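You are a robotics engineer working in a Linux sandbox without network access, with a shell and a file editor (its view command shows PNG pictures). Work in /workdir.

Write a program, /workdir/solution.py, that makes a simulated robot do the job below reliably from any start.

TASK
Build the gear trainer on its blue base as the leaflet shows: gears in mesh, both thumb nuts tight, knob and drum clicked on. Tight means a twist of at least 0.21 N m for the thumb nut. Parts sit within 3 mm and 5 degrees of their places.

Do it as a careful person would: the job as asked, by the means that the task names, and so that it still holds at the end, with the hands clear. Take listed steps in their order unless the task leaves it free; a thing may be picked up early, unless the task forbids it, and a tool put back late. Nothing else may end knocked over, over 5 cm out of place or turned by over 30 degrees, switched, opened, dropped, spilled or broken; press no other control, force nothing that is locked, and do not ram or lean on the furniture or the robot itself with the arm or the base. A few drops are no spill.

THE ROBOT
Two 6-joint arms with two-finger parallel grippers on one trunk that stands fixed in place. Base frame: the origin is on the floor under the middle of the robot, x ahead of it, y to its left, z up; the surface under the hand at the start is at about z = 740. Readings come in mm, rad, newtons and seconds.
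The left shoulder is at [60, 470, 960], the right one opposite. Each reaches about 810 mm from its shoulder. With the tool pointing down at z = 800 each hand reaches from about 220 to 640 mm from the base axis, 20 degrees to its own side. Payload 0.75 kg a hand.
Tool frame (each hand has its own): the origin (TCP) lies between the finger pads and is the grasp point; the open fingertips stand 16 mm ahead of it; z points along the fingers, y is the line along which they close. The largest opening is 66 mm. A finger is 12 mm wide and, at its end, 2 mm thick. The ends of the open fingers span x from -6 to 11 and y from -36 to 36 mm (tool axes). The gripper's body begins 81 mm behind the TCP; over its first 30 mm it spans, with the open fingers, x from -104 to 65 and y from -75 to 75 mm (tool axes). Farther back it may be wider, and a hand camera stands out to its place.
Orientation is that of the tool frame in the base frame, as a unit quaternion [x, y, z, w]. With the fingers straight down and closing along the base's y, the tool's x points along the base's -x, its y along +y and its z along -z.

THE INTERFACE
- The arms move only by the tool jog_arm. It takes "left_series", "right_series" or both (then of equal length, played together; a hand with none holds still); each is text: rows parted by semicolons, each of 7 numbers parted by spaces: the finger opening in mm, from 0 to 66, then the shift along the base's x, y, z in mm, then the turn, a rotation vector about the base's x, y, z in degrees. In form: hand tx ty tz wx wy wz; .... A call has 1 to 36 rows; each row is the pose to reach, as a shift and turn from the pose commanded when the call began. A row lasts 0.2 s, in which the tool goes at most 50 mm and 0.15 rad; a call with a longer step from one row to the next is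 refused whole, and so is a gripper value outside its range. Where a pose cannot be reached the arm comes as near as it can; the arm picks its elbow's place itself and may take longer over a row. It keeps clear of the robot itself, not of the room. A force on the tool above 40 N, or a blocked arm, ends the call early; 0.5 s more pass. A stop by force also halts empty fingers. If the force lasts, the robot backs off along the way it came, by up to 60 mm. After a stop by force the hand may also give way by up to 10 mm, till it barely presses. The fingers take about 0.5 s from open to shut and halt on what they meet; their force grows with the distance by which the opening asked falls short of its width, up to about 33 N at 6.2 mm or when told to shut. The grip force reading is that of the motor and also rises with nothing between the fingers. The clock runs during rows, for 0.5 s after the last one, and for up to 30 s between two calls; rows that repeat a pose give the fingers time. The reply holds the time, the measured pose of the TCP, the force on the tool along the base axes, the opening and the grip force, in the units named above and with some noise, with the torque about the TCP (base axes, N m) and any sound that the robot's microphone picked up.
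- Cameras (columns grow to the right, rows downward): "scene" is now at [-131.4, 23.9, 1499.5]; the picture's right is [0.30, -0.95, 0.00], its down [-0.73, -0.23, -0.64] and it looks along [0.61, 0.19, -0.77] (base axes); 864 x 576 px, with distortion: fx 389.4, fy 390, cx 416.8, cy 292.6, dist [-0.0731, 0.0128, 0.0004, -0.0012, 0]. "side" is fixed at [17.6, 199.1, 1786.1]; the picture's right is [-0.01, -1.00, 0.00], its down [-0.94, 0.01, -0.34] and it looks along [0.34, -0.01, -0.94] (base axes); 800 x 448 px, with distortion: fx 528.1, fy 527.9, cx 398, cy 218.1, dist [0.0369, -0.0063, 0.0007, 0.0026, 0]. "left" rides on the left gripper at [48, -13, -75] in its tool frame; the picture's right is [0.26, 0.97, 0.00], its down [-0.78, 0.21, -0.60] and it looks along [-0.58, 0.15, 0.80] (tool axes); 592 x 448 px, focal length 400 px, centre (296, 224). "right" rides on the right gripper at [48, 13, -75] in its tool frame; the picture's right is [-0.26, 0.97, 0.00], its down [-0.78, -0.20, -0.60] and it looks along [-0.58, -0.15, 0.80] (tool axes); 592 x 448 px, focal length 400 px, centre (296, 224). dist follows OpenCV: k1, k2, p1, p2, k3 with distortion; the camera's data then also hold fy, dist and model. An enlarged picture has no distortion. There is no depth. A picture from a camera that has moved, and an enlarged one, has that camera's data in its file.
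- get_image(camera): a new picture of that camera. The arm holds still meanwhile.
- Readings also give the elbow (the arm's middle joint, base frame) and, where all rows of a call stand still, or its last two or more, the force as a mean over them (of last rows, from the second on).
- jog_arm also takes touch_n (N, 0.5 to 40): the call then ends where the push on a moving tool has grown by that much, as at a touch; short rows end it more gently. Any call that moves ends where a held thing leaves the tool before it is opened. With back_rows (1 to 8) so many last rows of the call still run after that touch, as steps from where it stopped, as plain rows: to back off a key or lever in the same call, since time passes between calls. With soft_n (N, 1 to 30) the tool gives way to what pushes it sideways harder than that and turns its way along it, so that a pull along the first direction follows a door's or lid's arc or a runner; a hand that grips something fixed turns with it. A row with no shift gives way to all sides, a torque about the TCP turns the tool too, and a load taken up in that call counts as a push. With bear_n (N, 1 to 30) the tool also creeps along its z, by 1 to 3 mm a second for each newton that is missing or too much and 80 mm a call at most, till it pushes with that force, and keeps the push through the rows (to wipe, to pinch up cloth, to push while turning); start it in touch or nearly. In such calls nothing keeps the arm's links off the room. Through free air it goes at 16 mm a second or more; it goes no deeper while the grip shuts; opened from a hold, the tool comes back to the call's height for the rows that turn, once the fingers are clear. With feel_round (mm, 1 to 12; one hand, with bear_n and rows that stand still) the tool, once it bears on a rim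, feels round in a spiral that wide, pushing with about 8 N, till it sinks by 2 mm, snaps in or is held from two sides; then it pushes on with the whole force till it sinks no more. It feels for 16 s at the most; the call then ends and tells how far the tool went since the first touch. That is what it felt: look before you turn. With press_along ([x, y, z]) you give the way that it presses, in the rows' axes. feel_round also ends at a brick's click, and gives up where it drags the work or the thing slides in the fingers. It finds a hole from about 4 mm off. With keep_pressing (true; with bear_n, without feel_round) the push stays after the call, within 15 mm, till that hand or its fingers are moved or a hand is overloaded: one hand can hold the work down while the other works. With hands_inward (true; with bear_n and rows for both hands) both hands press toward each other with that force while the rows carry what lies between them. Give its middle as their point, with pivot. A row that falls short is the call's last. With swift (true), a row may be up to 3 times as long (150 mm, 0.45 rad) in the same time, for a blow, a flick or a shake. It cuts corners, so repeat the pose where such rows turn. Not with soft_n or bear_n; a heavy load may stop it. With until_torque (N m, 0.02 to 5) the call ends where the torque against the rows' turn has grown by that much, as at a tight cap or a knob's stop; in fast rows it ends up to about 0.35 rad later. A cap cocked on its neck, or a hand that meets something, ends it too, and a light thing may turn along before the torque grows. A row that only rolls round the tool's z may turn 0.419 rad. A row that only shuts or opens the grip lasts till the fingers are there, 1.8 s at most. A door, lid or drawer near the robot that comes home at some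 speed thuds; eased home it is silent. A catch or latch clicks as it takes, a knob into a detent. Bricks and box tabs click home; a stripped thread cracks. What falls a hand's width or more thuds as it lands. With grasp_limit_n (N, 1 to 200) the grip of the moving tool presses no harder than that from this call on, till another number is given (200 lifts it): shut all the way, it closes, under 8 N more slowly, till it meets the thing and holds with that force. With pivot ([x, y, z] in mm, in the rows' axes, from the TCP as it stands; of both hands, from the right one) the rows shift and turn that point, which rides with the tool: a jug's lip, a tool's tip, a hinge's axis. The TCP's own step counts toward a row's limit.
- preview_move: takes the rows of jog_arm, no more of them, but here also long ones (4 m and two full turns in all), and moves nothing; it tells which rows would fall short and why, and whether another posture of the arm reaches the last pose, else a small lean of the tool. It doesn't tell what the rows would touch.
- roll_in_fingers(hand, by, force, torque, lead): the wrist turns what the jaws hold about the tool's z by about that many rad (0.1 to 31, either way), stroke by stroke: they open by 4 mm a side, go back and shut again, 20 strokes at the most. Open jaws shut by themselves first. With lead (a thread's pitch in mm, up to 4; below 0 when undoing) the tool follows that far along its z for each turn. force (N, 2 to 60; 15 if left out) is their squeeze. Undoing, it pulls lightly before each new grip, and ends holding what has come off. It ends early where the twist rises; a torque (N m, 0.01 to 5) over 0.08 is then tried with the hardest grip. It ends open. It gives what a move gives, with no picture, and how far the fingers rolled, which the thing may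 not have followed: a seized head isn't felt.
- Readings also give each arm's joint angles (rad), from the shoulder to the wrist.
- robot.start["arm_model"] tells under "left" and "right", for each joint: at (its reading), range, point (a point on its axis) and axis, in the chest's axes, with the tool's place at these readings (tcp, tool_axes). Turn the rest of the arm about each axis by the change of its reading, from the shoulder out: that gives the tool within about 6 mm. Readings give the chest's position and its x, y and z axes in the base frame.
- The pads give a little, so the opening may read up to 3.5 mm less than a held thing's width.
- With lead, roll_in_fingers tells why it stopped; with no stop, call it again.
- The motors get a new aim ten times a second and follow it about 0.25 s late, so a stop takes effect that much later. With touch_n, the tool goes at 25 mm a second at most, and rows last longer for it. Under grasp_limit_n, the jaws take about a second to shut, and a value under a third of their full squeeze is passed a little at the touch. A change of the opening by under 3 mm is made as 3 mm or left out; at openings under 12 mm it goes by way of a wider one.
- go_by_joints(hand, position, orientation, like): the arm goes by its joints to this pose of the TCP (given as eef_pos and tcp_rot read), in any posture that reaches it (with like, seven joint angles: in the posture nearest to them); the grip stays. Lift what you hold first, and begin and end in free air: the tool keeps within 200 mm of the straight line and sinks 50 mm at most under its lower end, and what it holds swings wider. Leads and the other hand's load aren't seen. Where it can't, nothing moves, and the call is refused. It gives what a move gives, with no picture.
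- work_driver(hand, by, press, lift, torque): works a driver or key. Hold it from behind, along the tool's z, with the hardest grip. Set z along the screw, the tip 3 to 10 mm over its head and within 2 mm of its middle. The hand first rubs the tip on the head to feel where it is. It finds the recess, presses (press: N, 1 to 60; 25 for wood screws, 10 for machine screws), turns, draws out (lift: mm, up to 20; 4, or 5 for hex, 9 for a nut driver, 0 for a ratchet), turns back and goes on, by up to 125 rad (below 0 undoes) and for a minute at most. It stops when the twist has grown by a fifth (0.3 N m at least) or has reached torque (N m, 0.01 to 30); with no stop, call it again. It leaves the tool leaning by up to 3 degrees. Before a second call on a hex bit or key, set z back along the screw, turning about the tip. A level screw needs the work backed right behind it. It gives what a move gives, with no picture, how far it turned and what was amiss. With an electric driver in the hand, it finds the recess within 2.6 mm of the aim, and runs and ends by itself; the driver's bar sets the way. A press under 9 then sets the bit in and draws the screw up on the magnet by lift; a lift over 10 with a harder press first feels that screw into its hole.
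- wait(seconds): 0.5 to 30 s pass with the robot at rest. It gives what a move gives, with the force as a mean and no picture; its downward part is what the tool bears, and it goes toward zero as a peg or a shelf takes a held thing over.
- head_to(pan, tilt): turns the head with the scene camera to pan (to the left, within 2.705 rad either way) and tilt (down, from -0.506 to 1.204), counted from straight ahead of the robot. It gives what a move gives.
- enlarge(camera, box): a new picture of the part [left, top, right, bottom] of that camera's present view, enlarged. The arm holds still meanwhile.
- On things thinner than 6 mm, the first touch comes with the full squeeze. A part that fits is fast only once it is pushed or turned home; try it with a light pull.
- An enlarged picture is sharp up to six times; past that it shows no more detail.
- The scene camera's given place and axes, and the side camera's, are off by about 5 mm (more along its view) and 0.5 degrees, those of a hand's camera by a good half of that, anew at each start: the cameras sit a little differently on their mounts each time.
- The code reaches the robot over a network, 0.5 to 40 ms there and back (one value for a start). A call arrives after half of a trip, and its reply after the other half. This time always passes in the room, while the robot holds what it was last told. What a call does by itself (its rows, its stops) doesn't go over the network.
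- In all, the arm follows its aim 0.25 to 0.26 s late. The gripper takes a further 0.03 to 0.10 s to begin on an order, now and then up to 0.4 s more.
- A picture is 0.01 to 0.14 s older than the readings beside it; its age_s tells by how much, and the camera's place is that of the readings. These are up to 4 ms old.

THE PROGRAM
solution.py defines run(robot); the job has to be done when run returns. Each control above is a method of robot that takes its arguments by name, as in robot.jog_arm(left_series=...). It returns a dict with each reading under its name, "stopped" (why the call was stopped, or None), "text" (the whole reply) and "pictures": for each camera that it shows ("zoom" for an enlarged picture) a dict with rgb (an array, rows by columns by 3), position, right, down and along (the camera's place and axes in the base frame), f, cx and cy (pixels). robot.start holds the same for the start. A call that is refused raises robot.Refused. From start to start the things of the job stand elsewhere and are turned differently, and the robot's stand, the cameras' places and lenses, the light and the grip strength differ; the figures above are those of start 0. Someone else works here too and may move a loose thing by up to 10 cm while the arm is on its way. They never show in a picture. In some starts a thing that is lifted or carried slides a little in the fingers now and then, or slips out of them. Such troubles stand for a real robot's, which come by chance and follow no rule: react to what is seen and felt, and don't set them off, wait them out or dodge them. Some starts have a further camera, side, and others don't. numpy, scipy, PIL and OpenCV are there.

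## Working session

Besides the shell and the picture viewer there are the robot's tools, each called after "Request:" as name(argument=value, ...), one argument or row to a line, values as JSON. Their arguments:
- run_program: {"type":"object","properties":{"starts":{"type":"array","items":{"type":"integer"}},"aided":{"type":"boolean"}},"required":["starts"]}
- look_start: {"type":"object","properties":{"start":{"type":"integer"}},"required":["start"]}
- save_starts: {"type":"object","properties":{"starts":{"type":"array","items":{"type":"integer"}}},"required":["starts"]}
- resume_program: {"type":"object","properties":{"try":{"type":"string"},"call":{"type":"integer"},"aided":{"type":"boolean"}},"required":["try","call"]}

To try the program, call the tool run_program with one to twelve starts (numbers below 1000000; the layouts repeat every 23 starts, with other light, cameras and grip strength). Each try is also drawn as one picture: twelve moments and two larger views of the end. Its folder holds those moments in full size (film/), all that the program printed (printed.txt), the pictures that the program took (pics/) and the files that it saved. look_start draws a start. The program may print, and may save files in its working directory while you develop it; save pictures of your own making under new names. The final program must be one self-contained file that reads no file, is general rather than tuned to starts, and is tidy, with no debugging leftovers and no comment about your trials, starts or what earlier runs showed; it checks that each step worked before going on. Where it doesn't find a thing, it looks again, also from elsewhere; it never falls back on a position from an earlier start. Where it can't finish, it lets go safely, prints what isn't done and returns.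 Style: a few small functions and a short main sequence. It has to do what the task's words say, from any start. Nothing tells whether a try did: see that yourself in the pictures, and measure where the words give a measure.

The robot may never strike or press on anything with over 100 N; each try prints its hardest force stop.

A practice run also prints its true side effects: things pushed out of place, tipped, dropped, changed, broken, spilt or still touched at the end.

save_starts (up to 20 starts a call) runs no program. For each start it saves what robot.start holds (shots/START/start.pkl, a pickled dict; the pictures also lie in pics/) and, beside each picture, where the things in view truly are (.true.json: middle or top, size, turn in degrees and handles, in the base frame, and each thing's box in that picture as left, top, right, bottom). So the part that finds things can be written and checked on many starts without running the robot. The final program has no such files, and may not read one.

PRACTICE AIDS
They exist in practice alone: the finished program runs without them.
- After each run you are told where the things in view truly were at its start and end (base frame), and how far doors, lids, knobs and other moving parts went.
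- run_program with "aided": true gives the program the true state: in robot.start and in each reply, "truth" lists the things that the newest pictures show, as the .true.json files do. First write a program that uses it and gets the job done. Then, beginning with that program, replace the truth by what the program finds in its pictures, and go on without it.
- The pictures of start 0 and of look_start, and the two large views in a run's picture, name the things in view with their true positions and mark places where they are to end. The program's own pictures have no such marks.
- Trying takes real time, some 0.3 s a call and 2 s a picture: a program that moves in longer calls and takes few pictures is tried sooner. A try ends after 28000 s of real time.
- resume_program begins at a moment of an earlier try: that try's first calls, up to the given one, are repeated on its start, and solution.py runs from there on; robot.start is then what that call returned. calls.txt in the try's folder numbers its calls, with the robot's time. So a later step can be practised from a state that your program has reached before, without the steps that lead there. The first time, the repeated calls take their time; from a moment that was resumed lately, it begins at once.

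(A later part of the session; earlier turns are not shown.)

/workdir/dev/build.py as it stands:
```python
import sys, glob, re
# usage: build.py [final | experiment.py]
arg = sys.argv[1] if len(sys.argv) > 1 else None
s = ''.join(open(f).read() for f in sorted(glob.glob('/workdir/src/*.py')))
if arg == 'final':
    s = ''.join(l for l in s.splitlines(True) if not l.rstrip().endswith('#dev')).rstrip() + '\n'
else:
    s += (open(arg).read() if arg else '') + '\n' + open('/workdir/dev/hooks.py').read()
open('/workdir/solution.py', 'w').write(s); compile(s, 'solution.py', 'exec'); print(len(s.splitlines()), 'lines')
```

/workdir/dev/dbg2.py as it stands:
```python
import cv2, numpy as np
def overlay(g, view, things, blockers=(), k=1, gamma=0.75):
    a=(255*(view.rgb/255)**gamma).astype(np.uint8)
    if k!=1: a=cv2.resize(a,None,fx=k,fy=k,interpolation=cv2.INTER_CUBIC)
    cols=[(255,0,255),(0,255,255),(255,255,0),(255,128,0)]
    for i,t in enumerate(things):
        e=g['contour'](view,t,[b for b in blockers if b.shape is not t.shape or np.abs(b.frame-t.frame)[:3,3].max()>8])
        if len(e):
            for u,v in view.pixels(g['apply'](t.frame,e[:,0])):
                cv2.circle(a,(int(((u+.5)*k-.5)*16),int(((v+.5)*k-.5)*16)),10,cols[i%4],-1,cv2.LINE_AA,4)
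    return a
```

```bash
cd /workdir && cat src/h_job.py
```

```text
# ---------------------------------------------------------------- fastening

THREAD = 1.25       # the studs' pitch
FIRM = (0.36, 0.3, 0.27)    # twists in N m that show a nut tight if read in one, two or three grips


def stand_over(bench, thing, place, opening):
    """Brings the hand that suits best over a place on a fitted part, and looks at it. Gives the arm and its lean."""
    choices = list(product(bench.arms, range(0, 31, 2) if thing.shape is NUT else range(0, 36, 5)))
    tools = [raised(pointing(arm, place, lean), 22) @ shift(*-TIP) for arm, lean in choices]
    costs = [strain(arm, tool[None])[0] + (lean + 5 * min(lean, 8)) * (thing.shape is NUT)
             for (arm, lean), tool in zip(choices, tools)]
    if not np.isfinite(min(costs)):
        raise Failed(f"no hand reaches the {thing.shape.name}")
    arm, lean = choices[np.argmin(costs)]
    note("over", thing.shape.name, arm.hand, lean, min(costs))  #dev
    park(bench, arm)
    arm.opening = opening
    travel(arm, tools[np.argmin(costs)], Relief(bench.things))
    if look_at(bench, arm, thing, (-4, 0, 4)) is None:
        raise Failed(f"the {thing.shape.name} isn't to be seen on the trainer")
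    return arm, lean


@dataclass
class Winder:
    """A hand's way round a nut. Rolls are in degrees, clockwise as seen from above."""
    arm: Arm
    lean: float             # away from the shoulder, as the reach demands
    home: np.ndarray

    def slant(self, roll):
        """The lean, split into a slight tilt of the line between the fingers and a pitch about that line."""
        tilt = min(self.lean, 6) * np.sin(rad(roll))
        return tilt, (self.lean - tilt * np.sin(rad(roll))) / np.cos(rad(roll))

    def at(self, roll, rise):
        tilt, pitch = self.slant(roll)
        place = apply(self.home, (4.5 + rise + 4 * abs(np.sin(rad(pitch)))) * Z)
        return (outward(self.arm.hand, place) @ spin(Z, -roll) @ spin(X, tilt) @ spin(Y, -pitch)
                @ DOWN @ shift(*-TIP))

    @property
    def stroke(self):
        """How far it can roll to either side."""
        return next((roll - 5 for roll in range(35, 160, 5) if abs(self.slant(roll)[1]) > 32), 155)

    @property
    def roll(self):
        x, y, _ = (inv(outward(self.arm.hand, self.home[:3, 3])) @ self.arm.tool)[:3, 1]
        return np.degrees(np.arctan2(x, y))

    @property
    def twist(self):
        """The twist about the tool's axis, in which only the last joint's friction shows."""
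        return -self.arm.reading("ft_torque") @ self.arm.tool[:3, 2]

    @property
    def feels_true(self):
        """Whether that twist is the nut's: late in a leaning hand's stroke, the strain on the fingers adds to it."""
        return self.lean <= 6 or self.roll < 20


def twist_home(winder):
    """Twists the held nut on by degrees, till it resists well. Gives the twist that it has borne."""
    arm, borne = winder.arm, winder.twist
    about_stud = nudged(np.eye(4), np.r_[0, 0, 0, rad(-1.3) * arm.tool[2, :3]], TIP * Z)
    for _ in range(6):
        if borne > FIRM[0]:
            break
        arm.jog([arm.aim @ about_stud] * 3)
        borne = max(borne, winder.twist)
        note("twist", winder.roll, "T", arm.reading("ft_torque") * 100, "axis", winder.twist * 100, "F", arm.reading("contact_force"), "gap", arm.gap)  #dev
    return borne


def screw_on(winder, nut):
    """Turns the held nut till the stroke is at its end or the nut resists. Gives the twist that it has borne."""
    arm, home = winder.arm, winder.home
    seated = (nut.frame - home)[2, 3] < 0.4
    while arm.gap > 24 and (winder.feels_true or not seated):
        if seated and (borne := twist_home(winder)) > 0.13:
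            return borne
        start, height = winder.roll, (nut.frame - home)[2, 3]
        if start > winder.stroke - 8:
            break
        turns = np.cumsum(np.minimum(0.3 * np.arange(1, 22) ** 1.7, 7.5 if height > 2 else 4.5))
        free = arm.follow([winder.at(start + turned, height - 1.5 - THREAD * turned / 360)
                           for turned in np.unique(np.minimum(turns, winder.stroke - start))], TOUCH, until_torque=0.15)
        nut.frame = raised(home, max(height - THREAD * (winder.roll - start) / 360, 0))
        note("stroke", start, "to", winder.roll, "height", height, "felt", apply(inv(home) @ arm.tool, TIP) - 4.5 * Z, "T", arm.reading("ft_torque") * 100, "axis", winder.twist * 100, "F", arm.reading("contact_force"), "gap", arm.gap, "free", free)  #dev
        seated = not free or winder.twist > 0.17 or (nut.frame - home)[2, 3] < 0.1
    return 0.0


def tighten(bench, nut, home):
    """Turns a nut down its stud, stroke by stroke. Tells whether it ends on the bridge and tight."""
    arm, lean = stand_over(bench, nut, apply(nut.frame, 4.5 * Z), 42)
    winder, twists, tight, held = Winder(arm, lean, home), [], False, True
    while held and not tight and len(twists) < 8 + 1100 / winder.stroke:
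        height = (nut.frame - home)[2, 3]
        share = (-0.32, 0, -0.58, 0.26)[len(twists) % 4] if any(twists) or height < 0.3 else -1    # mid rolls grip best
        rolls = np.linspace(winder.roll, share * winder.stroke, int(abs(winder.roll - share * winder.stroke)) // 8 + 3)
        arm.follow([winder.at(roll, height + 5) for roll in rolls])
        home_in(arm, winder.at(rolls[-1], height), 1.6)
        arm.set_fingers(0)
        twists.append(screw_on(winder, nut))
        tight, held = any(sum(twist > least for twist in twists) > k for k, least in enumerate(FIRM)), arm.gap > 24
        arm.set_fingers(42)
    arm.move(raised(arm.tool, 20), 8)
    seen = look_at(bench, arm, nut, (-3, 0, 3))
    note("FAST", tight, np.array(twists) * 100, "counted", (nut.frame - home)[2, 3], "seen", seen and (seen.frame - home)[:3, 3])  #dev
    return tight and seen is not None and min(seen.frame[2, 3], nut.frame[2, 3]) < home[2, 3] + 1.5


def click_on(bench, cap, home):
    """Presses on the knob or the drum with the shut fingers, harder and harder, till it snaps on."""
    def snapped():
        return any(norm(place - cap.heart) < 40 for arm in bench.arms for place in arm.snaps)

    if not snapped():
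        top = apply(cap.frame, 17 * Z)
        arm, lean = stand_over(bench, cap, top, WIDE)
        lowest = TIP + 5 * X * (lean > 0)           # leaning fingers press with the edge of their tips
        tool = pointing(arm, top, lean) @ shift(*-lowest)
        arm.set_fingers(0)
        home_in(arm, raised(tool, 5), 1.2)
        for force in (0, 8, 15, 21, 26, 30, 36, 46):
            free = arm.move(raised(tool, -3), 2, -force * Z)
            note("push", force, apply(arm.tool, lowest) - top, arm.reading("contact_force"), arm.reply["stopped"])  #dev
            if snapped() or not free:
                break
        arm.move(raised(tool, 20), 5, TOUCH)
    return snapped()


# ---------------------------------------------------------------- the job

MOST_TROUBLES = 10      # in one step


@dataclass
class Step:
    shape: Shape
    y: float                    # along the base
    z: float                    # to which the part's underside sinks without force
    meets: float                # the height at which it meets its hole or shaft
    fasten: callable = None
    home: float = None          # the height at which it is fast
    fitted: Thing = None

    def part(self, bench):
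        return Thing(self.shape, bench.base.frame @ shift(0, self.y, self.z))


def leaflet_steps():
    return [
        *(Step(BUSH, y, 9, 18) for y in (0, PITCH, -PITCH)),
        Step(WHITE, 0, 10, 26), Step(RED, PITCH, 10, 26), Step(GREEN, -PITCH, 10, 26),
        *(Step(PILLAR, y, 18, 85.3) for y in (STUD, -STUD)),
        Step(BRIDGE, 0, 61, 85.3),
        Step(BUSH, 0, 62, 82), Step(BUSH, PITCH, 62, 95), Step(BUSH, -PITCH, 62, 95),
        *(Step(NUT, y, 78.5, 85.3, tighten, 71) for y in (STUD, -STUD)),
        Step(KNOB, PITCH, 83.5, 95, click_on, 82.5), Step(DRUM, -PITCH, 83.5, 95, click_on, 82.5),
    ]


def move_to_wait(bench, thing, todo):
    """Takes a part to where it can wait for its turn. Tells whether there was a way."""
    its_turn = max(k for k, step in enumerate(todo) if step.shape is thing.shape)
    *later, part = (step.part(bench) for step in todo[:its_turn + 1])
    leg = plan(bench, thing, part.frame, later)
    note("WAIT", thing.shape.name, thing.heart, leg.arm.hand, leg.cost, leg.target[:3, 3])  #dev
    if np.isfinite(leg.cost):
        pick(bench, leg)
        set_down(bench, leg.arm, leg.target)
    return np.isfinite(leg.cost)


def fetch(bench, todo):
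    """Gets the next step's part into a hand that can fit it, by as many changes of grip as that takes."""
    part = todo[0].part(bench)
    for _ in range(8):
        if not bench.loose(part.shape):
            raise Failed(f"no {part.shape.name} is to be found")
        leg = min((plan(bench, thing, part.frame) for thing in bench.loose(part.shape)), key=lambda leg: leg.cost)
        note("LEG", part.shape.name, todo[0].y, leg.thing.heart, "tilt", leg.thing.tilt, leg.arm.hand, leg.cost, "last" if leg.last else leg.target[:3, 3], "lean", angle(leg.tool[:3, 2], -Z) * np.sign(leg.tool[2, 0]), "slack", leg.slack)  #dev
        if not np.isfinite(leg.cost):
            obstacles = filter(None, (in_the_way(bench, thing) for thing in bench.loose(part.shape)))
            if not any(move_to_wait(bench, obstacle, todo) for obstacle in obstacles):
                break
            continue
        pick(bench, leg)
        if leg.last:
            return leg.arm
        set_down(bench, leg.arm, leg.target)
    for thing in bench.loose(part.shape):
        look_anew(bench, thing)
    raise Failed(f"no hand can bring the {part.shape.name} to its place")


def check_place(bench, arm, step, rises=(0,)):
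    """Looks whether a step's part is in its place, and notes it as fitted, as still loose or as missing."""
    part = step.part(bench)
    seen = look_at(bench, arm, part, rises)
    if seen and ((rise := (seen.heart - part.heart)[2]) > -5 or seen.tilt > 10):
        aside = norm((seen.heart - part.heart)[:2])
        seen.loose = aside > 2.5 or seen.tilt > 4 or rise > (4 if step.fasten else 2.5)
        note("NOT HOME" if seen.loose else "DONE", step.shape.name, aside, rise, seen.tilt)  #dev
        step.fitted = None if seen.loose else part
        bench.things.append(step.fitted or seen)


def fit_part(bench, todo):
    """Puts the next step's part in its place, after fetching any parts that it would shut in."""
    step, part = todo[0], todo[0].part(bench)
    for thing in list(shut_in_by(bench, part)):
        if obstacle := in_the_way(bench, thing):
            move_to_wait(bench, obstacle, todo)
        move_to_wait(bench, thing, todo)
    arm = fetch(bench, todo)
    bench.things.remove(release(bench, arm, insert(bench, arm, part.frame, step.meets - step.z)))
    check_place(bench, arm, step)
    if not step.fitted:
        raise Failed(f"the {step.shape.name} isn't in its place")


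def fasten_part(bench, step):
    home = bench.base.frame @ shift(0, step.y, step.home)
    if not step.fasten(bench, step.fitted, home):
        raise Failed(f"the {step.shape.name} isn't fast")
    step.fitted.frame = home


def empty_hands(bench):
    for arm in bench.arms:
        if arm.load:
            set_aside(bench, arm)


def dig_out(bench, done, todo):
    """Takes fitted parts off again, the last first, as long as they shut in a part that has fallen among them."""
    for thing in bench.loose():
        while done and not done[-1].fasten and not todo[0].fitted and is_shut_in(bench, thing):
            todo.insert(0, done.pop())
            part, todo[0].fitted = todo[0].fitted, None
            part.loose = True
            note("DIG", part.shape.name, "for", thing.shape.name, thing.heart)  #dev
            move_to_wait(bench, part, todo)


def recover(bench, step):
    """Empties the hands and finds lost parts, which may also have dropped into their place."""
    empty_hands(bench)
    if bench.missing(step.shape) and not step.fitted:
        part = step.part(bench)
        if arm := look_from_over(bench, part.heart, (90, 120, 150)):
            check_place(bench, arm, step, np.arange(0, step.meets - step.z + 3, 4))
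    if any(map(bench.missing, PARTS)):
        look_round(bench)


def build(bench, todo):
    """Works the steps off the list, trying each of them several times."""
    done, troubles = [], 0
    done = getattr(bench, "done", done)  #dev
    while todo:
        checkpoint(bench, todo)  #dev
        try:
            if troubles:
                recover(bench, todo[0])
                dig_out(bench, done, todo)
            if not todo[0].fitted:
                fit_part(bench, todo)
            if todo[0].fasten:
                fasten_part(bench, todo[0])
            done.append(todo.pop(0))
            troubles = 0
        except (Failed, bench.robot.Refused) as trouble:
            print("Trying again:", trouble)
            note("TROUBLE", trouble)  #dev
            troubles += 1
            if troubles > MOST_TROUBLES:
                raise


def get_ready(bench):
    """Clears the view, finds the base and the parts, and calibrates both arms against the base."""
    for arm in bench.arms:
        arm.move(parked(arm), 28)
    bench.find_fixtures()
    bench.survey()
    for arm in bench.arms:
        calibrate(bench, arm)
    bench.recentre()
    if any(map(bench.missing, PARTS)):
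        look_round(bench)


def withdraw(bench):
    """Puts down whatever is still held, and takes the hands clear."""
    for action in (empty_hands, empty_hands, park, park):
        with suppress(Failed, bench.robot.Refused):
            action(bench)


def run(robot):
    bench, todo = Bench(robot, [Arm(robot, hand) for hand in HANDS]), leaflet_steps()
    try:
        get_ready(bench)
        build(bench, todo)
    except (Failed, robot.Refused) as trouble:
        print(f"Not finished, as {trouble}. Still to do:", ", ".join(step.shape.name for step in todo))
    withdraw(bench)
    bench.zoom(bench.base.heart, (70, 150, 110))  #dev
```

```bash
cd /workdir && grep -n -i -E "TROUBLE|stopped|force" runs/052_start211/log.txt | cut -c1-260 | head -30; echo; grep -n -E "c11[0-9]" runs/052_start211/log.txt | cut -c1-260 | head -40
```

```text
36:c42 t132 gripped bush gap 24.60 force 33.60 in tool [ 2.8 -0.5 27.4] planned [ 3.4 -0.  26.5]
69:c64 t171 gripped bush gap 24.60 force 33.40 in tool [ 2.8 -0.6 26.5] planned [ 3.4 -0.  26.5]
104:c87 t220 gripped bush gap 25.00 force 32.80 in tool [ 4.4  0.1 27. ] planned [ 3.4 -0.  26.5]
138:c115 t276 TEXT stopped in row 3 (left hand): the force on the tool passed its limit at 40 N (the readings are from after the stop); the commanded pose is now the measured one
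139:  c115 t276 move left free miss [ 2.  -0.3  8.9 -0.2 -0.8  0.2] q [-0.1 18.9 -9.7  4.3  4.4 -3.9] hd [ 1  1 -1  1  1  1] F [13.9 -8.5  0.9] gap 30.10 stopped in row 3 (left hand): the force on the tool passed its limit at 40 N (the readings are from after 
141:c117 t278 TEXT stopped in row 1 (left hand): the force on the tool passed its limit at 40 N (the readings are from after the stop); the commanded pose is now the measured one
142:c117 t278 gripped white gear gap 11.20 force 32.90 in tool [-41.    0.2  50.5] planned [-42.3   0.   50.2]
176:c144 t339 gripped red gear gap 18.90 force 33.60 in tool [-33.4   0.4  31.9] planned [-32.5   0.   32.7]
208:c168 t396 TROUBLE the green gear isn't where it was
217:c182 t438 TEXT stopped in row 22 (left hand): the force on the tool passed its limit at 40 N (the readings are from after the stop); the commanded pose is now the measured one
218:  c182 t438 move left free miss [ 26.  -23.1 121.   -7.5  -9.    0.9] q [   1.1   73.   337.   -20.1 -204.6  -31. ] hd [ 1  1  1 -1 -1 -1] F [-6.4  4.8 -5.3] gap 30.10 stopped in row 22 (left hand): the force on the tool passed its limit at 40 N (the readi
219:c182 t438 TROUBLE the left arm was stopped on its way
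228:c189 t459 gripped green gear gap 10.90 force 33.30 in tool [77.6 -0.4 18.3] planned [77.1  0.  18.6]
249:c210 t501 gripped green gear gap 11.20 force 33.20 in tool [22.2  0.3 81.2] planned [22.7  0.  80.7]
282:c234 t551 gripped pillar gap 18.60 force 32.30 in tool [ 9.7 -0.6 41.4] planned [ 9.2 -0.  41.4]
320:c260 t596 gripped pillar gap 18.60 force 33.00 in tool [ 2.5 -0.6 40.4] planned [ 3.4 -0.  41.2]
361:c290 t656 gripped bridge gap 35.50 force 33.40 in tool [70.3  1.2 46.2] planned [71.2 -0.  44.8]
381:c310 t696 gripped bridge gap 35.50 force 33.10 in tool [ 3.9 -0.5 17.5] planned [ 3.4 -0.  18.2]
412:c331 t732 gripped bush gap 25.00 force 32.40 in tool [10.3  1.  27.7] planned [ 9.8 -0.  26.6]
450:c354 t776 gripped bush gap 25.00 force 33.40 in tool [-5.   0.5 24.2] planned [-5.7 -0.  25.7]
491:c384 t846 gripped bush gap 25.00 force 33.00 in tool [-0.8 -0.2 26.6] planned [ 0.1 -0.  27. ]
515:c404 t887 gripped bush gap 25.00 force 32.60 in tool [ 5.2  0.3 28.1] planned [ 5.   0.  26.8]
548:c426 t924 gripped thumb nut gap 26.20 force 33.60 in tool [ 6.   0.5 20.5] planned [ 5.6 -0.  20.8]
583:c451 t968 TEXT stopped in row 21 (right hand): the torque grew by the amount asked; the commanded pose is now the measured one
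584:  c451 t968 move right [0. 0. 0.] miss [-0.2 -0.7  0.9 -0.3  0.2  9.6] q [  0.1  -4.1  11.    1.2 -13.3 167.7] hd [-1  1 -1  1  1  1] F [12.2 13.6  5.2] gap 26.90 stopped in row 21 (right hand): the torque grew by the amount asked; the commanded pose is no
667:c524 t1201 gripped thumb nut gap 26.90 force 33.60 in tool [ 2.4  0.1 19.5] planned [ 2.3 -0.  20.6]
693:c543 t1235 TEXT stopped in row 12 (right hand): the torque grew by the amount asked; the commanded pose is now the measured one
694:  c543 t1235 move right [0. 0. 0.] miss [-4.7 -0.4  1.6  0.1 -0.3 81.8] q [  -3.2   17.5  -24.9   -3.5   12.4 1425.7] hd [-1  1 -1  1  1  1] F [-0.1  0.  -1. ] gap 26.90 stopped in row 12 (right hand): the torque grew by the amount asked; the commanded pos
732:c581 t1356 TEXT stopped in row 7 (right hand): the torque grew by the amount asked; the commanded pose is now the measured one
733:  c581 t1356 move right [0. 0. 0.] miss [ -5.3  -2.3   1.2  -0.1   0.2 117.1] q [  -2.3   17.2  -25.9    2.3    6.7 2040.2] hd [-1  1 -1  1  1  1] F [2.1 2.2 1.8] gap 26.90 stopped in row 7 (right hand): the torque grew by the amount asked; the commanded p

133:  c110 t268 move left free miss [ 4.1 -2.3 14.8 -0.6 -1.1 -0.2] q [  0.2   9.7  27.3  -0.1 -14.4   5.2] hd [ 1  1 -1  1  1 -1] F [-5.2  3.   6.3] gap 30.10 
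134:  c111 t270 move left free miss [ -4.9   0.9 -14.2   0.5   0.9  -0.2] q [ -2.5  -3.2 -39.3   0.1  24.6  -2.3] hd [ 1  1  1  1 -1  1] F [ 7.6 -4.6 -0.6] gap 30.10 
135:  c112 t272 move left free miss [ 4.5 -0.3 18.6 -0.7 -1.  -0.1] q [  4.2  18.4  23.1  -4.  -19.2   8.5] hd [-1 -1 -1  1  1 -1] F [11.2 -7.   1.1] gap 30.10 
136:  c113 t273 move left free miss [-1.5  1.  -3.1  0.2  0.3  0. ] q [  0.3   2.  -13.8  -0.1   5.1  -1. ] hd [ 1  1  1 -1 -1  1] F [-0.4 -0.1  4.9] gap 30.10 
137:  c114 t275 move left free miss [ 1.4  0.3  3.9 -0.1 -0.6 -0. ] q [  0.3  13.2 -14.7   4.2  10.9  -1. ] hd [ 1  1 -1 -1 -1  1] F [-1.7  0.3  6.6] gap 30.10 
138:c115 t276 TEXT stopped in row 3 (left hand): the force on the tool passed its limit at 40 N (the readings are from after the stop); the commanded pose is now the measured one
139:  c115 t276 move left free miss [ 2.  -0.3  8.9 -0.2 -0.8  0.2] q [-0.1 18.9 -9.7  4.3  4.4 -3.9] hd [ 1  1 -1  1  1  1] F [13.9 -8.5  0.9] gap 30.10 stopped in row 3 (left hand): the force on the tool passed its limit at 40 N (the readings are from after 
140:  c116 t277 move left free miss [-1.2  0.5  0.  -0.1  0.   0.2] q [ -0.2  14.2 -28.3   0.3  14.   -6.4] hd [ 0  1 -1  1  1 -1] F [-24.9  14.8   3.3] gap 30.10 
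141:c117 t278 TEXT stopped in row 1 (left hand): the force on the tool passed its limit at 40 N (the readings are from after the stop); the commanded pose is now the measured one
142:c117 t278 gripped white gear gap 11.20 force 32.90 in tool [-41.    0.2  50.5] planned [-42.3   0.   50.2]
143:c117 t278 turn 4.09 clash 0.00
144:  c118 t283 move left free miss [-1.5  1.8 -4.9  0.5  0.2  0.5] q [ -3.2  -4.6  -3.9   7.8  -8.8 -13.2] hd [ 1  1  1 -1 -1  1] F [ 1.3 -4.4  3.2] gap 11.20 
145:c119 t283 sight left base span 4.68 rough 0.15 score 0.25 n 230 tilt 0.21 off [-1.2  0.3 -0.9  0.1  0.1 -0.3] [ov048 n119]
146:c119 t283 sight left base span 31.63 rough 0.36 score 0.83 n 231 tilt 0.59 off [-6.9 -0.8 -2.2  0.6  0.  -1.4] [ov049 n119]
147:c119 t283 load left white gear first 0.24 score 0.29 off (tool) [ 1.8  0.1  4.3  0.5  4.4 -1.1] [ov050 n119]
```

```bash
cd /workdir && grep -n -E "c2(6[6-9]|7[0-9]|8[0-9])\b" runs/052_start217/log.txt | grep -v " move " | cut -c1-260 | head -60
```

```text
352:c269 t563 sight right base span 2.56 rough 0.43 score 0.50 n 122 tilt 0.02 off [ 0.2  0.1  0.1  0.  -0.   0. ] [ov099 n269]
353:c269 t563 sight right base span 28.90 rough 0.41 score 0.50 n 122 tilt 0.06 off [ 0.1 -0.  -0.3 -0.  -0.   0.1] [ov100 n269]
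354:c269 t563 sight right pillar span 12.81 rough 0.53 score 0.65 n 84 tilt 0.28 off [ 0.   0.2  1.5 -0.  -0.3  0. ] [ov101 n269]
355:c269 t563 DONE pillar 0.21 1.47 0.28
356:c269 t563 CHECKPOINT 8 cpu 112.68
357:c269 t563 LEG bridge 0 [ 312.7 -261.2  749.9] tilt 0.29 right 0.51 last lean 10.08 slack 18
359:c272 t574 sight right bridge span 20 rough 0.80 score 0.67 n 202 tilt 0.29 off [-0.1 -0.3  0.   0.   0.  -0.2] [ov102 n272]
361:c274 t577 sight right bridge span 5 rough 0.04 score 0.05 n 143 tilt 0.29 off [ 0.   0.1  0.   0.   0.  -1.5] [ov103 n274]
362:c274 t577 sight right bridge span 37.84 rough 0.55 score 0.57 n 166 tilt 1.03 off [12.5 14.4 -2.2  0.   0.8  1.1] [ov104 n274]
363:c274 t577 TROUBLE the bridge has moved
364:c274 t577 CHECKPOINT 8 cpu 119.24
365:c274 t577 LEG bridge 0 [ 350.3 -288.1  747.8] tilt 1.04 left inf last lean -49.61 slack 18
367:c277 t596 TROUBLE no hand can bring the bridge to its place
368:c277 t596 CHECKPOINT 8 cpu 127.38
369:c277 t596 LEG bridge 0 [ 298.6 -208.1  749.7] tilt 0.43 right 0.45 last lean -0.43 slack 18
371:c280 t609 sight right bridge span 20 rough 0.77 score 0.74 n 202 tilt 0.40 off [-0.5  0.1 -0.2 -0.  -0.  -0.2] [ov105 n280]
373:c282 t613 sight right bridge span 5 rough 0.72 score 0.66 n 208 tilt 0.37 off [ 0.1  0.2 -0.2 -0.  -0.   0. ] [ov106 n282]
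376:c285 t617 gripped bridge gap 35.50 force 33.00 in tool [ 3.9  0.5 18.4] planned [ 3.4 -0.  18.2]
377:c285 t617 turn 0.18 clash 0.00
379:c287 t622 sight right base span 2.47 rough 0.70 score 0.81 n 69 tilt 0.02 off [-0.1  0.2  0.   0.   0.  -0. ] [ov107 n287]
380:c287 t622 load right bridge first 0.66 score 0.66 off (tool) [ 0.  -0.  -0.   0.  -0.   0.2] [ov108 n287]
382:c289 t623 sight right base span 1.78 rough 0.74 score 0.82 n 61 tilt 0.01 off [ 0.1  0.1 -0.   0.  -0.  -0. ] [ov109 n289]
383:c289 t623 load right bridge first 0.66 score 0.66 off (tool) [ 0. -0.  0.  0.  0.  0.] [ov110 n289]
```

```bash
cd /workdir && sed -n 122,142p runs/052_start211/log.txt | cut -c1-240; sed -n 203,228p runs/052_start211/log.txt | cut -c1-240; grep -n -E "^ *(110|111|112|113|114|115|116|117|181|182|183)\b" runs/052_start211/calls.txt | cut -c1-400
```

```text
c100 t237 sight right bush span 12.76 rough 0.70 score 0.80 n 92 tilt 0.09 off [ 0.4 -0.1  0.4 -0.1  0.1  0. ] [ov044 n100]
c100 t237 sight right bush span 12.76 rough 0.41 score 0.41 n 136 tilt 179.74 off [ 0.6 -0.1  8.7  0.1  0.2  0. ] [ov045 n100]
c100 t237 DONE bush 0.40 0.39 0.09
c100 t237 CHECKPOINT 3 cpu 110.86
c100 t237 LEG white gear 0 [606.2 169.8 766.4] tilt 35.81 left 8.72 last lean 14.19 slack 18
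  c102 t249 move right free miss [-1.1  0.4  2.   0.  -0.2  0.3] q [-0.5  7.7 -0.5 -0.4 -3.2  3.7] hd [-1 -1  1  1  1 -1] F [ 5.9 -1.1  1.9] gap 34.90 
  c105 t261 move left free miss [  2.9  -1.1 -14.8   0.7   0.8   0.1] q [ -0.1 -47.1  41.9   3.1 -13.7  -0.5] hd [ 1  1  1 -1 -1  1] F [ 18.8 -12.3  -0.8] gap 30.10 
c106 t261 sight left white gear span 20 rough 0.26 score 0.43 n 247 tilt 36.01 off [-2.7  3.4 -0.5  0.9  0.1  0.1] [ov046 n106]
  c107 t265 move left free miss [-1.  -0.3 16.2 -0.5 -1.   0.1] q [ -1.7  43.7 -33.5   1.9   8.8  -4.7] hd [-1  1  1 -1 -1  1] F [ 3.9 -2.8  3.6] gap 30.10 
c108 t265 sight left white gear span 7.73 rough 0.20 score 0.30 n 226 tilt 38.92 off [ 5.3 -4.6  0.   2.4  2.7 -0.3] [ov047 n108]
  c109 t267 move left free miss [-0.5  1.   6.8 -0.6 -0.7  0.3] q [  1.7  47.7 -74.   -0.9  40.5  -7.6] hd [ 1  1 -1  1  1 -1] F [-20.5  12.9   1.3] gap 30.10 
  c110 t268 move left free miss [ 4.1 -2.3 14.8 -0.6 -1.1 -0.2] q [  0.2   9.7  27.3  -0.1 -14.4   5.2] hd [ 1  1 -1  1  1 -1] F [-5.2  3.   6.3] gap 30.10 
  c111 t270 move left free miss [ -4.9   0.9 -14.2   0.5   0.9  -0.2] q [ -2.5  -3.2 -39.3   0.1  24.6  -2.3] hd [ 1  1  1  1 -1  1] F [ 7.6 -4.6 -0.6] gap 30.10 
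  c112 t272 move left free miss [ 4.5 -0.3 18.6 -0.7 -1.  -0.1] q [  4.2  18.4  23.1  -4.  -19.2   8.5] hd [-1 -1 -1  1  1 -1] F [11.2 -7.   1.1] gap 30.10 
  c113 t273 move left free miss [-1.5  1.  -3.1  0.2  0.3  0. ] q [  0.3   2.  -13.8  -0.1   5.1  -1. ] hd [ 1  1  1 -1 -1  1] F [-0.4 -0.1  4.9] gap 30.10 
  c114 t275 move left free miss [ 1.4  0.3  3.9 -0.1 -0.6 -0. ] q [  0.3  13.2 -14.7   4.2  10.9  -1. ] hd [ 1  1 -1 -1 -1  1] F [-1.7  0.3  6.6] gap 30.10 
c115 t276 TEXT stopped in row 3 (left hand): the force on the tool passed its limit at 40 N (the readings are from after the stop); the commanded pose is now the measured one
  c115 t276 move left free miss [ 2.  -0.3  8.9 -0.2 -0.8  0.2] q [-0.1 18.9 -9.7  4.3  4.4 -3.9] hd [ 1  1 -1  1  1  1] F [13.9 -8.5  0.9] gap 30.10 stopped in row 3 (left hand): the force on the tool passed its limit at 40 N (the readings
  c116 t277 move left free miss [-1.2  0.5  0.  -0.1  0.   0.2] q [ -0.2  14.2 -28.3   0.3  14.   -6.4] hd [ 0  1 -1  1  1 -1] F [-24.9  14.8   3.3] gap 30.10 
c117 t278 TEXT stopped in row 1 (left hand): the force on the tool passed its limit at 40 N (the readings are from after the stop); the commanded pose is now the measured one
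c117 t278 gripped white gear gap 11.20 force 32.90 in tool [-41.    0.2  50.5] planned [-42.3   0.   50.2]
c162 t374 LEG green gear -48.00 [440.8 225.3 769.3] tilt 52.93 left 15.42 [410.   33.8 744.7] lean 2.07 slack 18
  c165 t390 move right free miss [-0.5 -0.9  2.6  0.4 -0.4  0. ] q [10.8  7.   2.9 -7.9 -3.5 12.8] hd [-1 -1  1  1 -1 -1] F [ 7.6 -1.3  1.9] gap 28.80 
  c167 t396 move left free miss [ 0.2 -1.4  2.5  0.   0.   0.1] q [-2.4  0.7  8.4 -0.2 -9.7 -4.6] hd [ 1  1  1  1 -1 -1] F [ 2.2 -0.6  3.4] gap 30.10 
c168 t396 sight left green gear span 20 rough 0.02 score 0.07 n 205 tilt 50.92 off [ 9.  -9.8  1.1  1.1  1.7 -1. ] [ov063 n168]
c168 t396 sight left green gear span 38.65 rough 0.07 score 0.10 n 132 tilt 57.62 off [-37.7 -23.1  -6.    2.9  -7.1   2.4] [ov064 n168]
c168 t396 TROUBLE the green gear isn't where it was
c168 t396 CHECKPOINT 5 cpu 133.76
  c170 t405 move left free miss [-0.7  3.3 -1.1  0.1 -0.4 -0.1] q [13.8  4.  -7.1  0.5 10.3 15.3] hd [-1 -1  1 -1  1 -1] F [8.2 1.8 0.5] gap 30.10 
  c172 t412 move right free miss [ 0.2  0.9 -1.6 -0.1  0.4  0.1] q [-0.4 -8.5  8.6 -2.5 -7.   2.8] hd [ 1  1  1 -1 -1 -1] F [-0.4 -0.7  3.3] gap 65.90 
c173 t412 sight right base span 2.79 rough 0.61 score 0.85 n 369 tilt 0.02 off [-0.1 -0.2 -0.2  0.   0.   0. ] [ov065 n173]
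c173 t412 sight right green gear span 12.77 rough 0.03 score 0.11 n 213 tilt 0.46 off [-0.4  0.2 -5.9 -0.4 -0.2 -2.2] [ov066 n173]
c173 t412 sight right green gear span 37.76 rough 0.08 score 0.27 n 183 tilt 24.49 off [ -8.5  -3.4 -11.7  14.6 -19.7   3.4] [ov067 n173]
  c175 t422 move right free miss [-1.3 -1.   1.5 -0.2 -0.2 -0.1] q [ 2.2  8.  -1.6  2.7 -2.1 -0.1] hd [-1 -1  1 -1  1 -1] F [ 5.5 -0.7  1.2] gap 65.90 
c181 t422 LEG green gear -48.00 [355.3 218.7 770.7] tilt 121.92 left 18.26 [267.3 -79.3 744.7] lean 36.92 slack 18
c182 t438 TEXT stopped in row 22 (left hand): the force on the tool passed its limit at 40 N (the readings are from after the stop); the commanded pose is now the measured one
  c182 t438 move left free miss [ 26.  -23.1 121.   -7.5  -9.    0.9] q [   1.1   73.   337.   -20.1 -204.6  -31. ] hd [ 1  1  1 -1 -1 -1] F [-6.4  4.8 -5.3] gap 30.10 stopped in row 22 (left hand): the force on the tool passed its limit at
c182 t438 TROUBLE the left arm was stopped on its way
c182 t438 CHECKPOINT 5 cpu 149.16
c182 t438 LEG green gear -48.00 [355.3 218.7 770.7] tilt 121.92 left 24.26 [267.3 -79.3 744.7] lean 36.92 slack 18
  c183 t451 move left free miss [ 2.2 -0.9  2.3 -0.3 -0.8  0.4] q [ 1.2  6.7  1.   0.9  7.6 -6.8] hd [ 1  1  1 -1 -1 -1] F [ 2.7 -1.5  4.1] gap 30.10 
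c184 t451 sight left green gear span 20 rough 0.41 score 0.48 n 203 tilt 120.75 off [ 3.4  1.8 -0.3  0.3 -1.6  1.5] [ov068 n184]
  c185 t455 move left free miss [-1.8  1.3 -1.3  0.4  0.6 -0.2] q [-1.1 -4.9 -0.3  1.7 -7.4  2.4] hd [-1  1 -1 -1 -1 -1] F [-10.2   7.4   4.3] gap 30.10 
c186 t455 sight left green gear span 7.59 rough 0.57 score 0.64 n 80 tilt 122.08 off [-1.3  1.6  0.8  0.9  1.  -0.1] [ov069 n186]
  c187 t456 move left free miss [ 1.2 -0.1 -1.7 -0.2 -0.3 -0.1] q [ 0.6 -2.2  1.   2.   7.3  1.6] hd [-1  1  1 -1 -1 -1] F [ 4.7 -3.5  1.2] gap 30.10 
  c188 t458 move left free miss [ 0.4  0.3 -0.6  0.2 -0.1 -0. ] q [-0.2 -2.9  3.3  3.  -1.8 -2. ] hd [ 1 -1  1  1 -1 -1] F [ 14.5 -12.   -7.9] gap 30.10 
c189 t459 gripped green gear gap 10.90 force 33.30 in tool [77.6 -0.4 18.3] planned [77.1  0.  18.6]
110:110 268.5 s jog_arm
111:111 270.0 s jog_arm
112:112 271.6 s jog_arm
113:113 273.3 s jog_arm
114:114 274.7 s jog_arm
115:115 275.7 s jog_arm
116:116 277.1 s jog_arm
117:117 277.9 s jog_arm
181:181 421.9 s enlarge
182:182 437.8 s jog_arm
183:183 451.2 s jog_arm
```

```bash
cd /workdir && python dev/build.py final && cp solution.py old/final_053.py && wc solution.py && grep -n -i -E "#dev|note\(|record\(|checkpoint|open\(|truth" solution.py; python -m pyflakes solution.py 2>/dev/null; awk 'length>120' solution.py | wc -l; sed -n 1,40p solution.py
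```

```text
1965 lines
 1965 12422 96413 solution.py
0
"""Builds the gear trainer with two soft arms, guided by model-based vision.

Lengths are in mm. Poses are 4 x 4 matrices in the robot's base frame. A part's own frame has its
origin in the middle of its underside, and z points up when the part is the right way up.
"""
from contextlib import suppress
from dataclasses import dataclass, replace
from functools import cache
from itertools import product

import cv2
import numpy as np
from numpy import radians as rad
from numpy.linalg import inv, norm
from scipy.linalg import block_diag
from scipy.spatial import ConvexHull
from scipy.spatial.transform import Rotation

# ---------------------------------------------------------------- geometry

X, Y, Z = np.eye(3)
HANDS = ("left", "right")
SIDE = {"left": -1, "right": 1}
TABLE = 740.0
DECK_EDGE, DECK_UNDERSIDE, DECK_TOP = 184, 769, 850     # the robot's own deck with a margin; it may overhang the table


def turn(vector):
    return cv2.Rodrigues(np.asarray(vector, float))[0]


def turn_of(rotation):
    return Rotation.from_matrix(rotation[:3, :3]).as_rotvec()


def pose(rotation=None, place=(0, 0, 0)):
    result = np.eye(4)
    result[:3, 3] = place
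    if rotation is not None:
        result[:3, :3] = rotation
```

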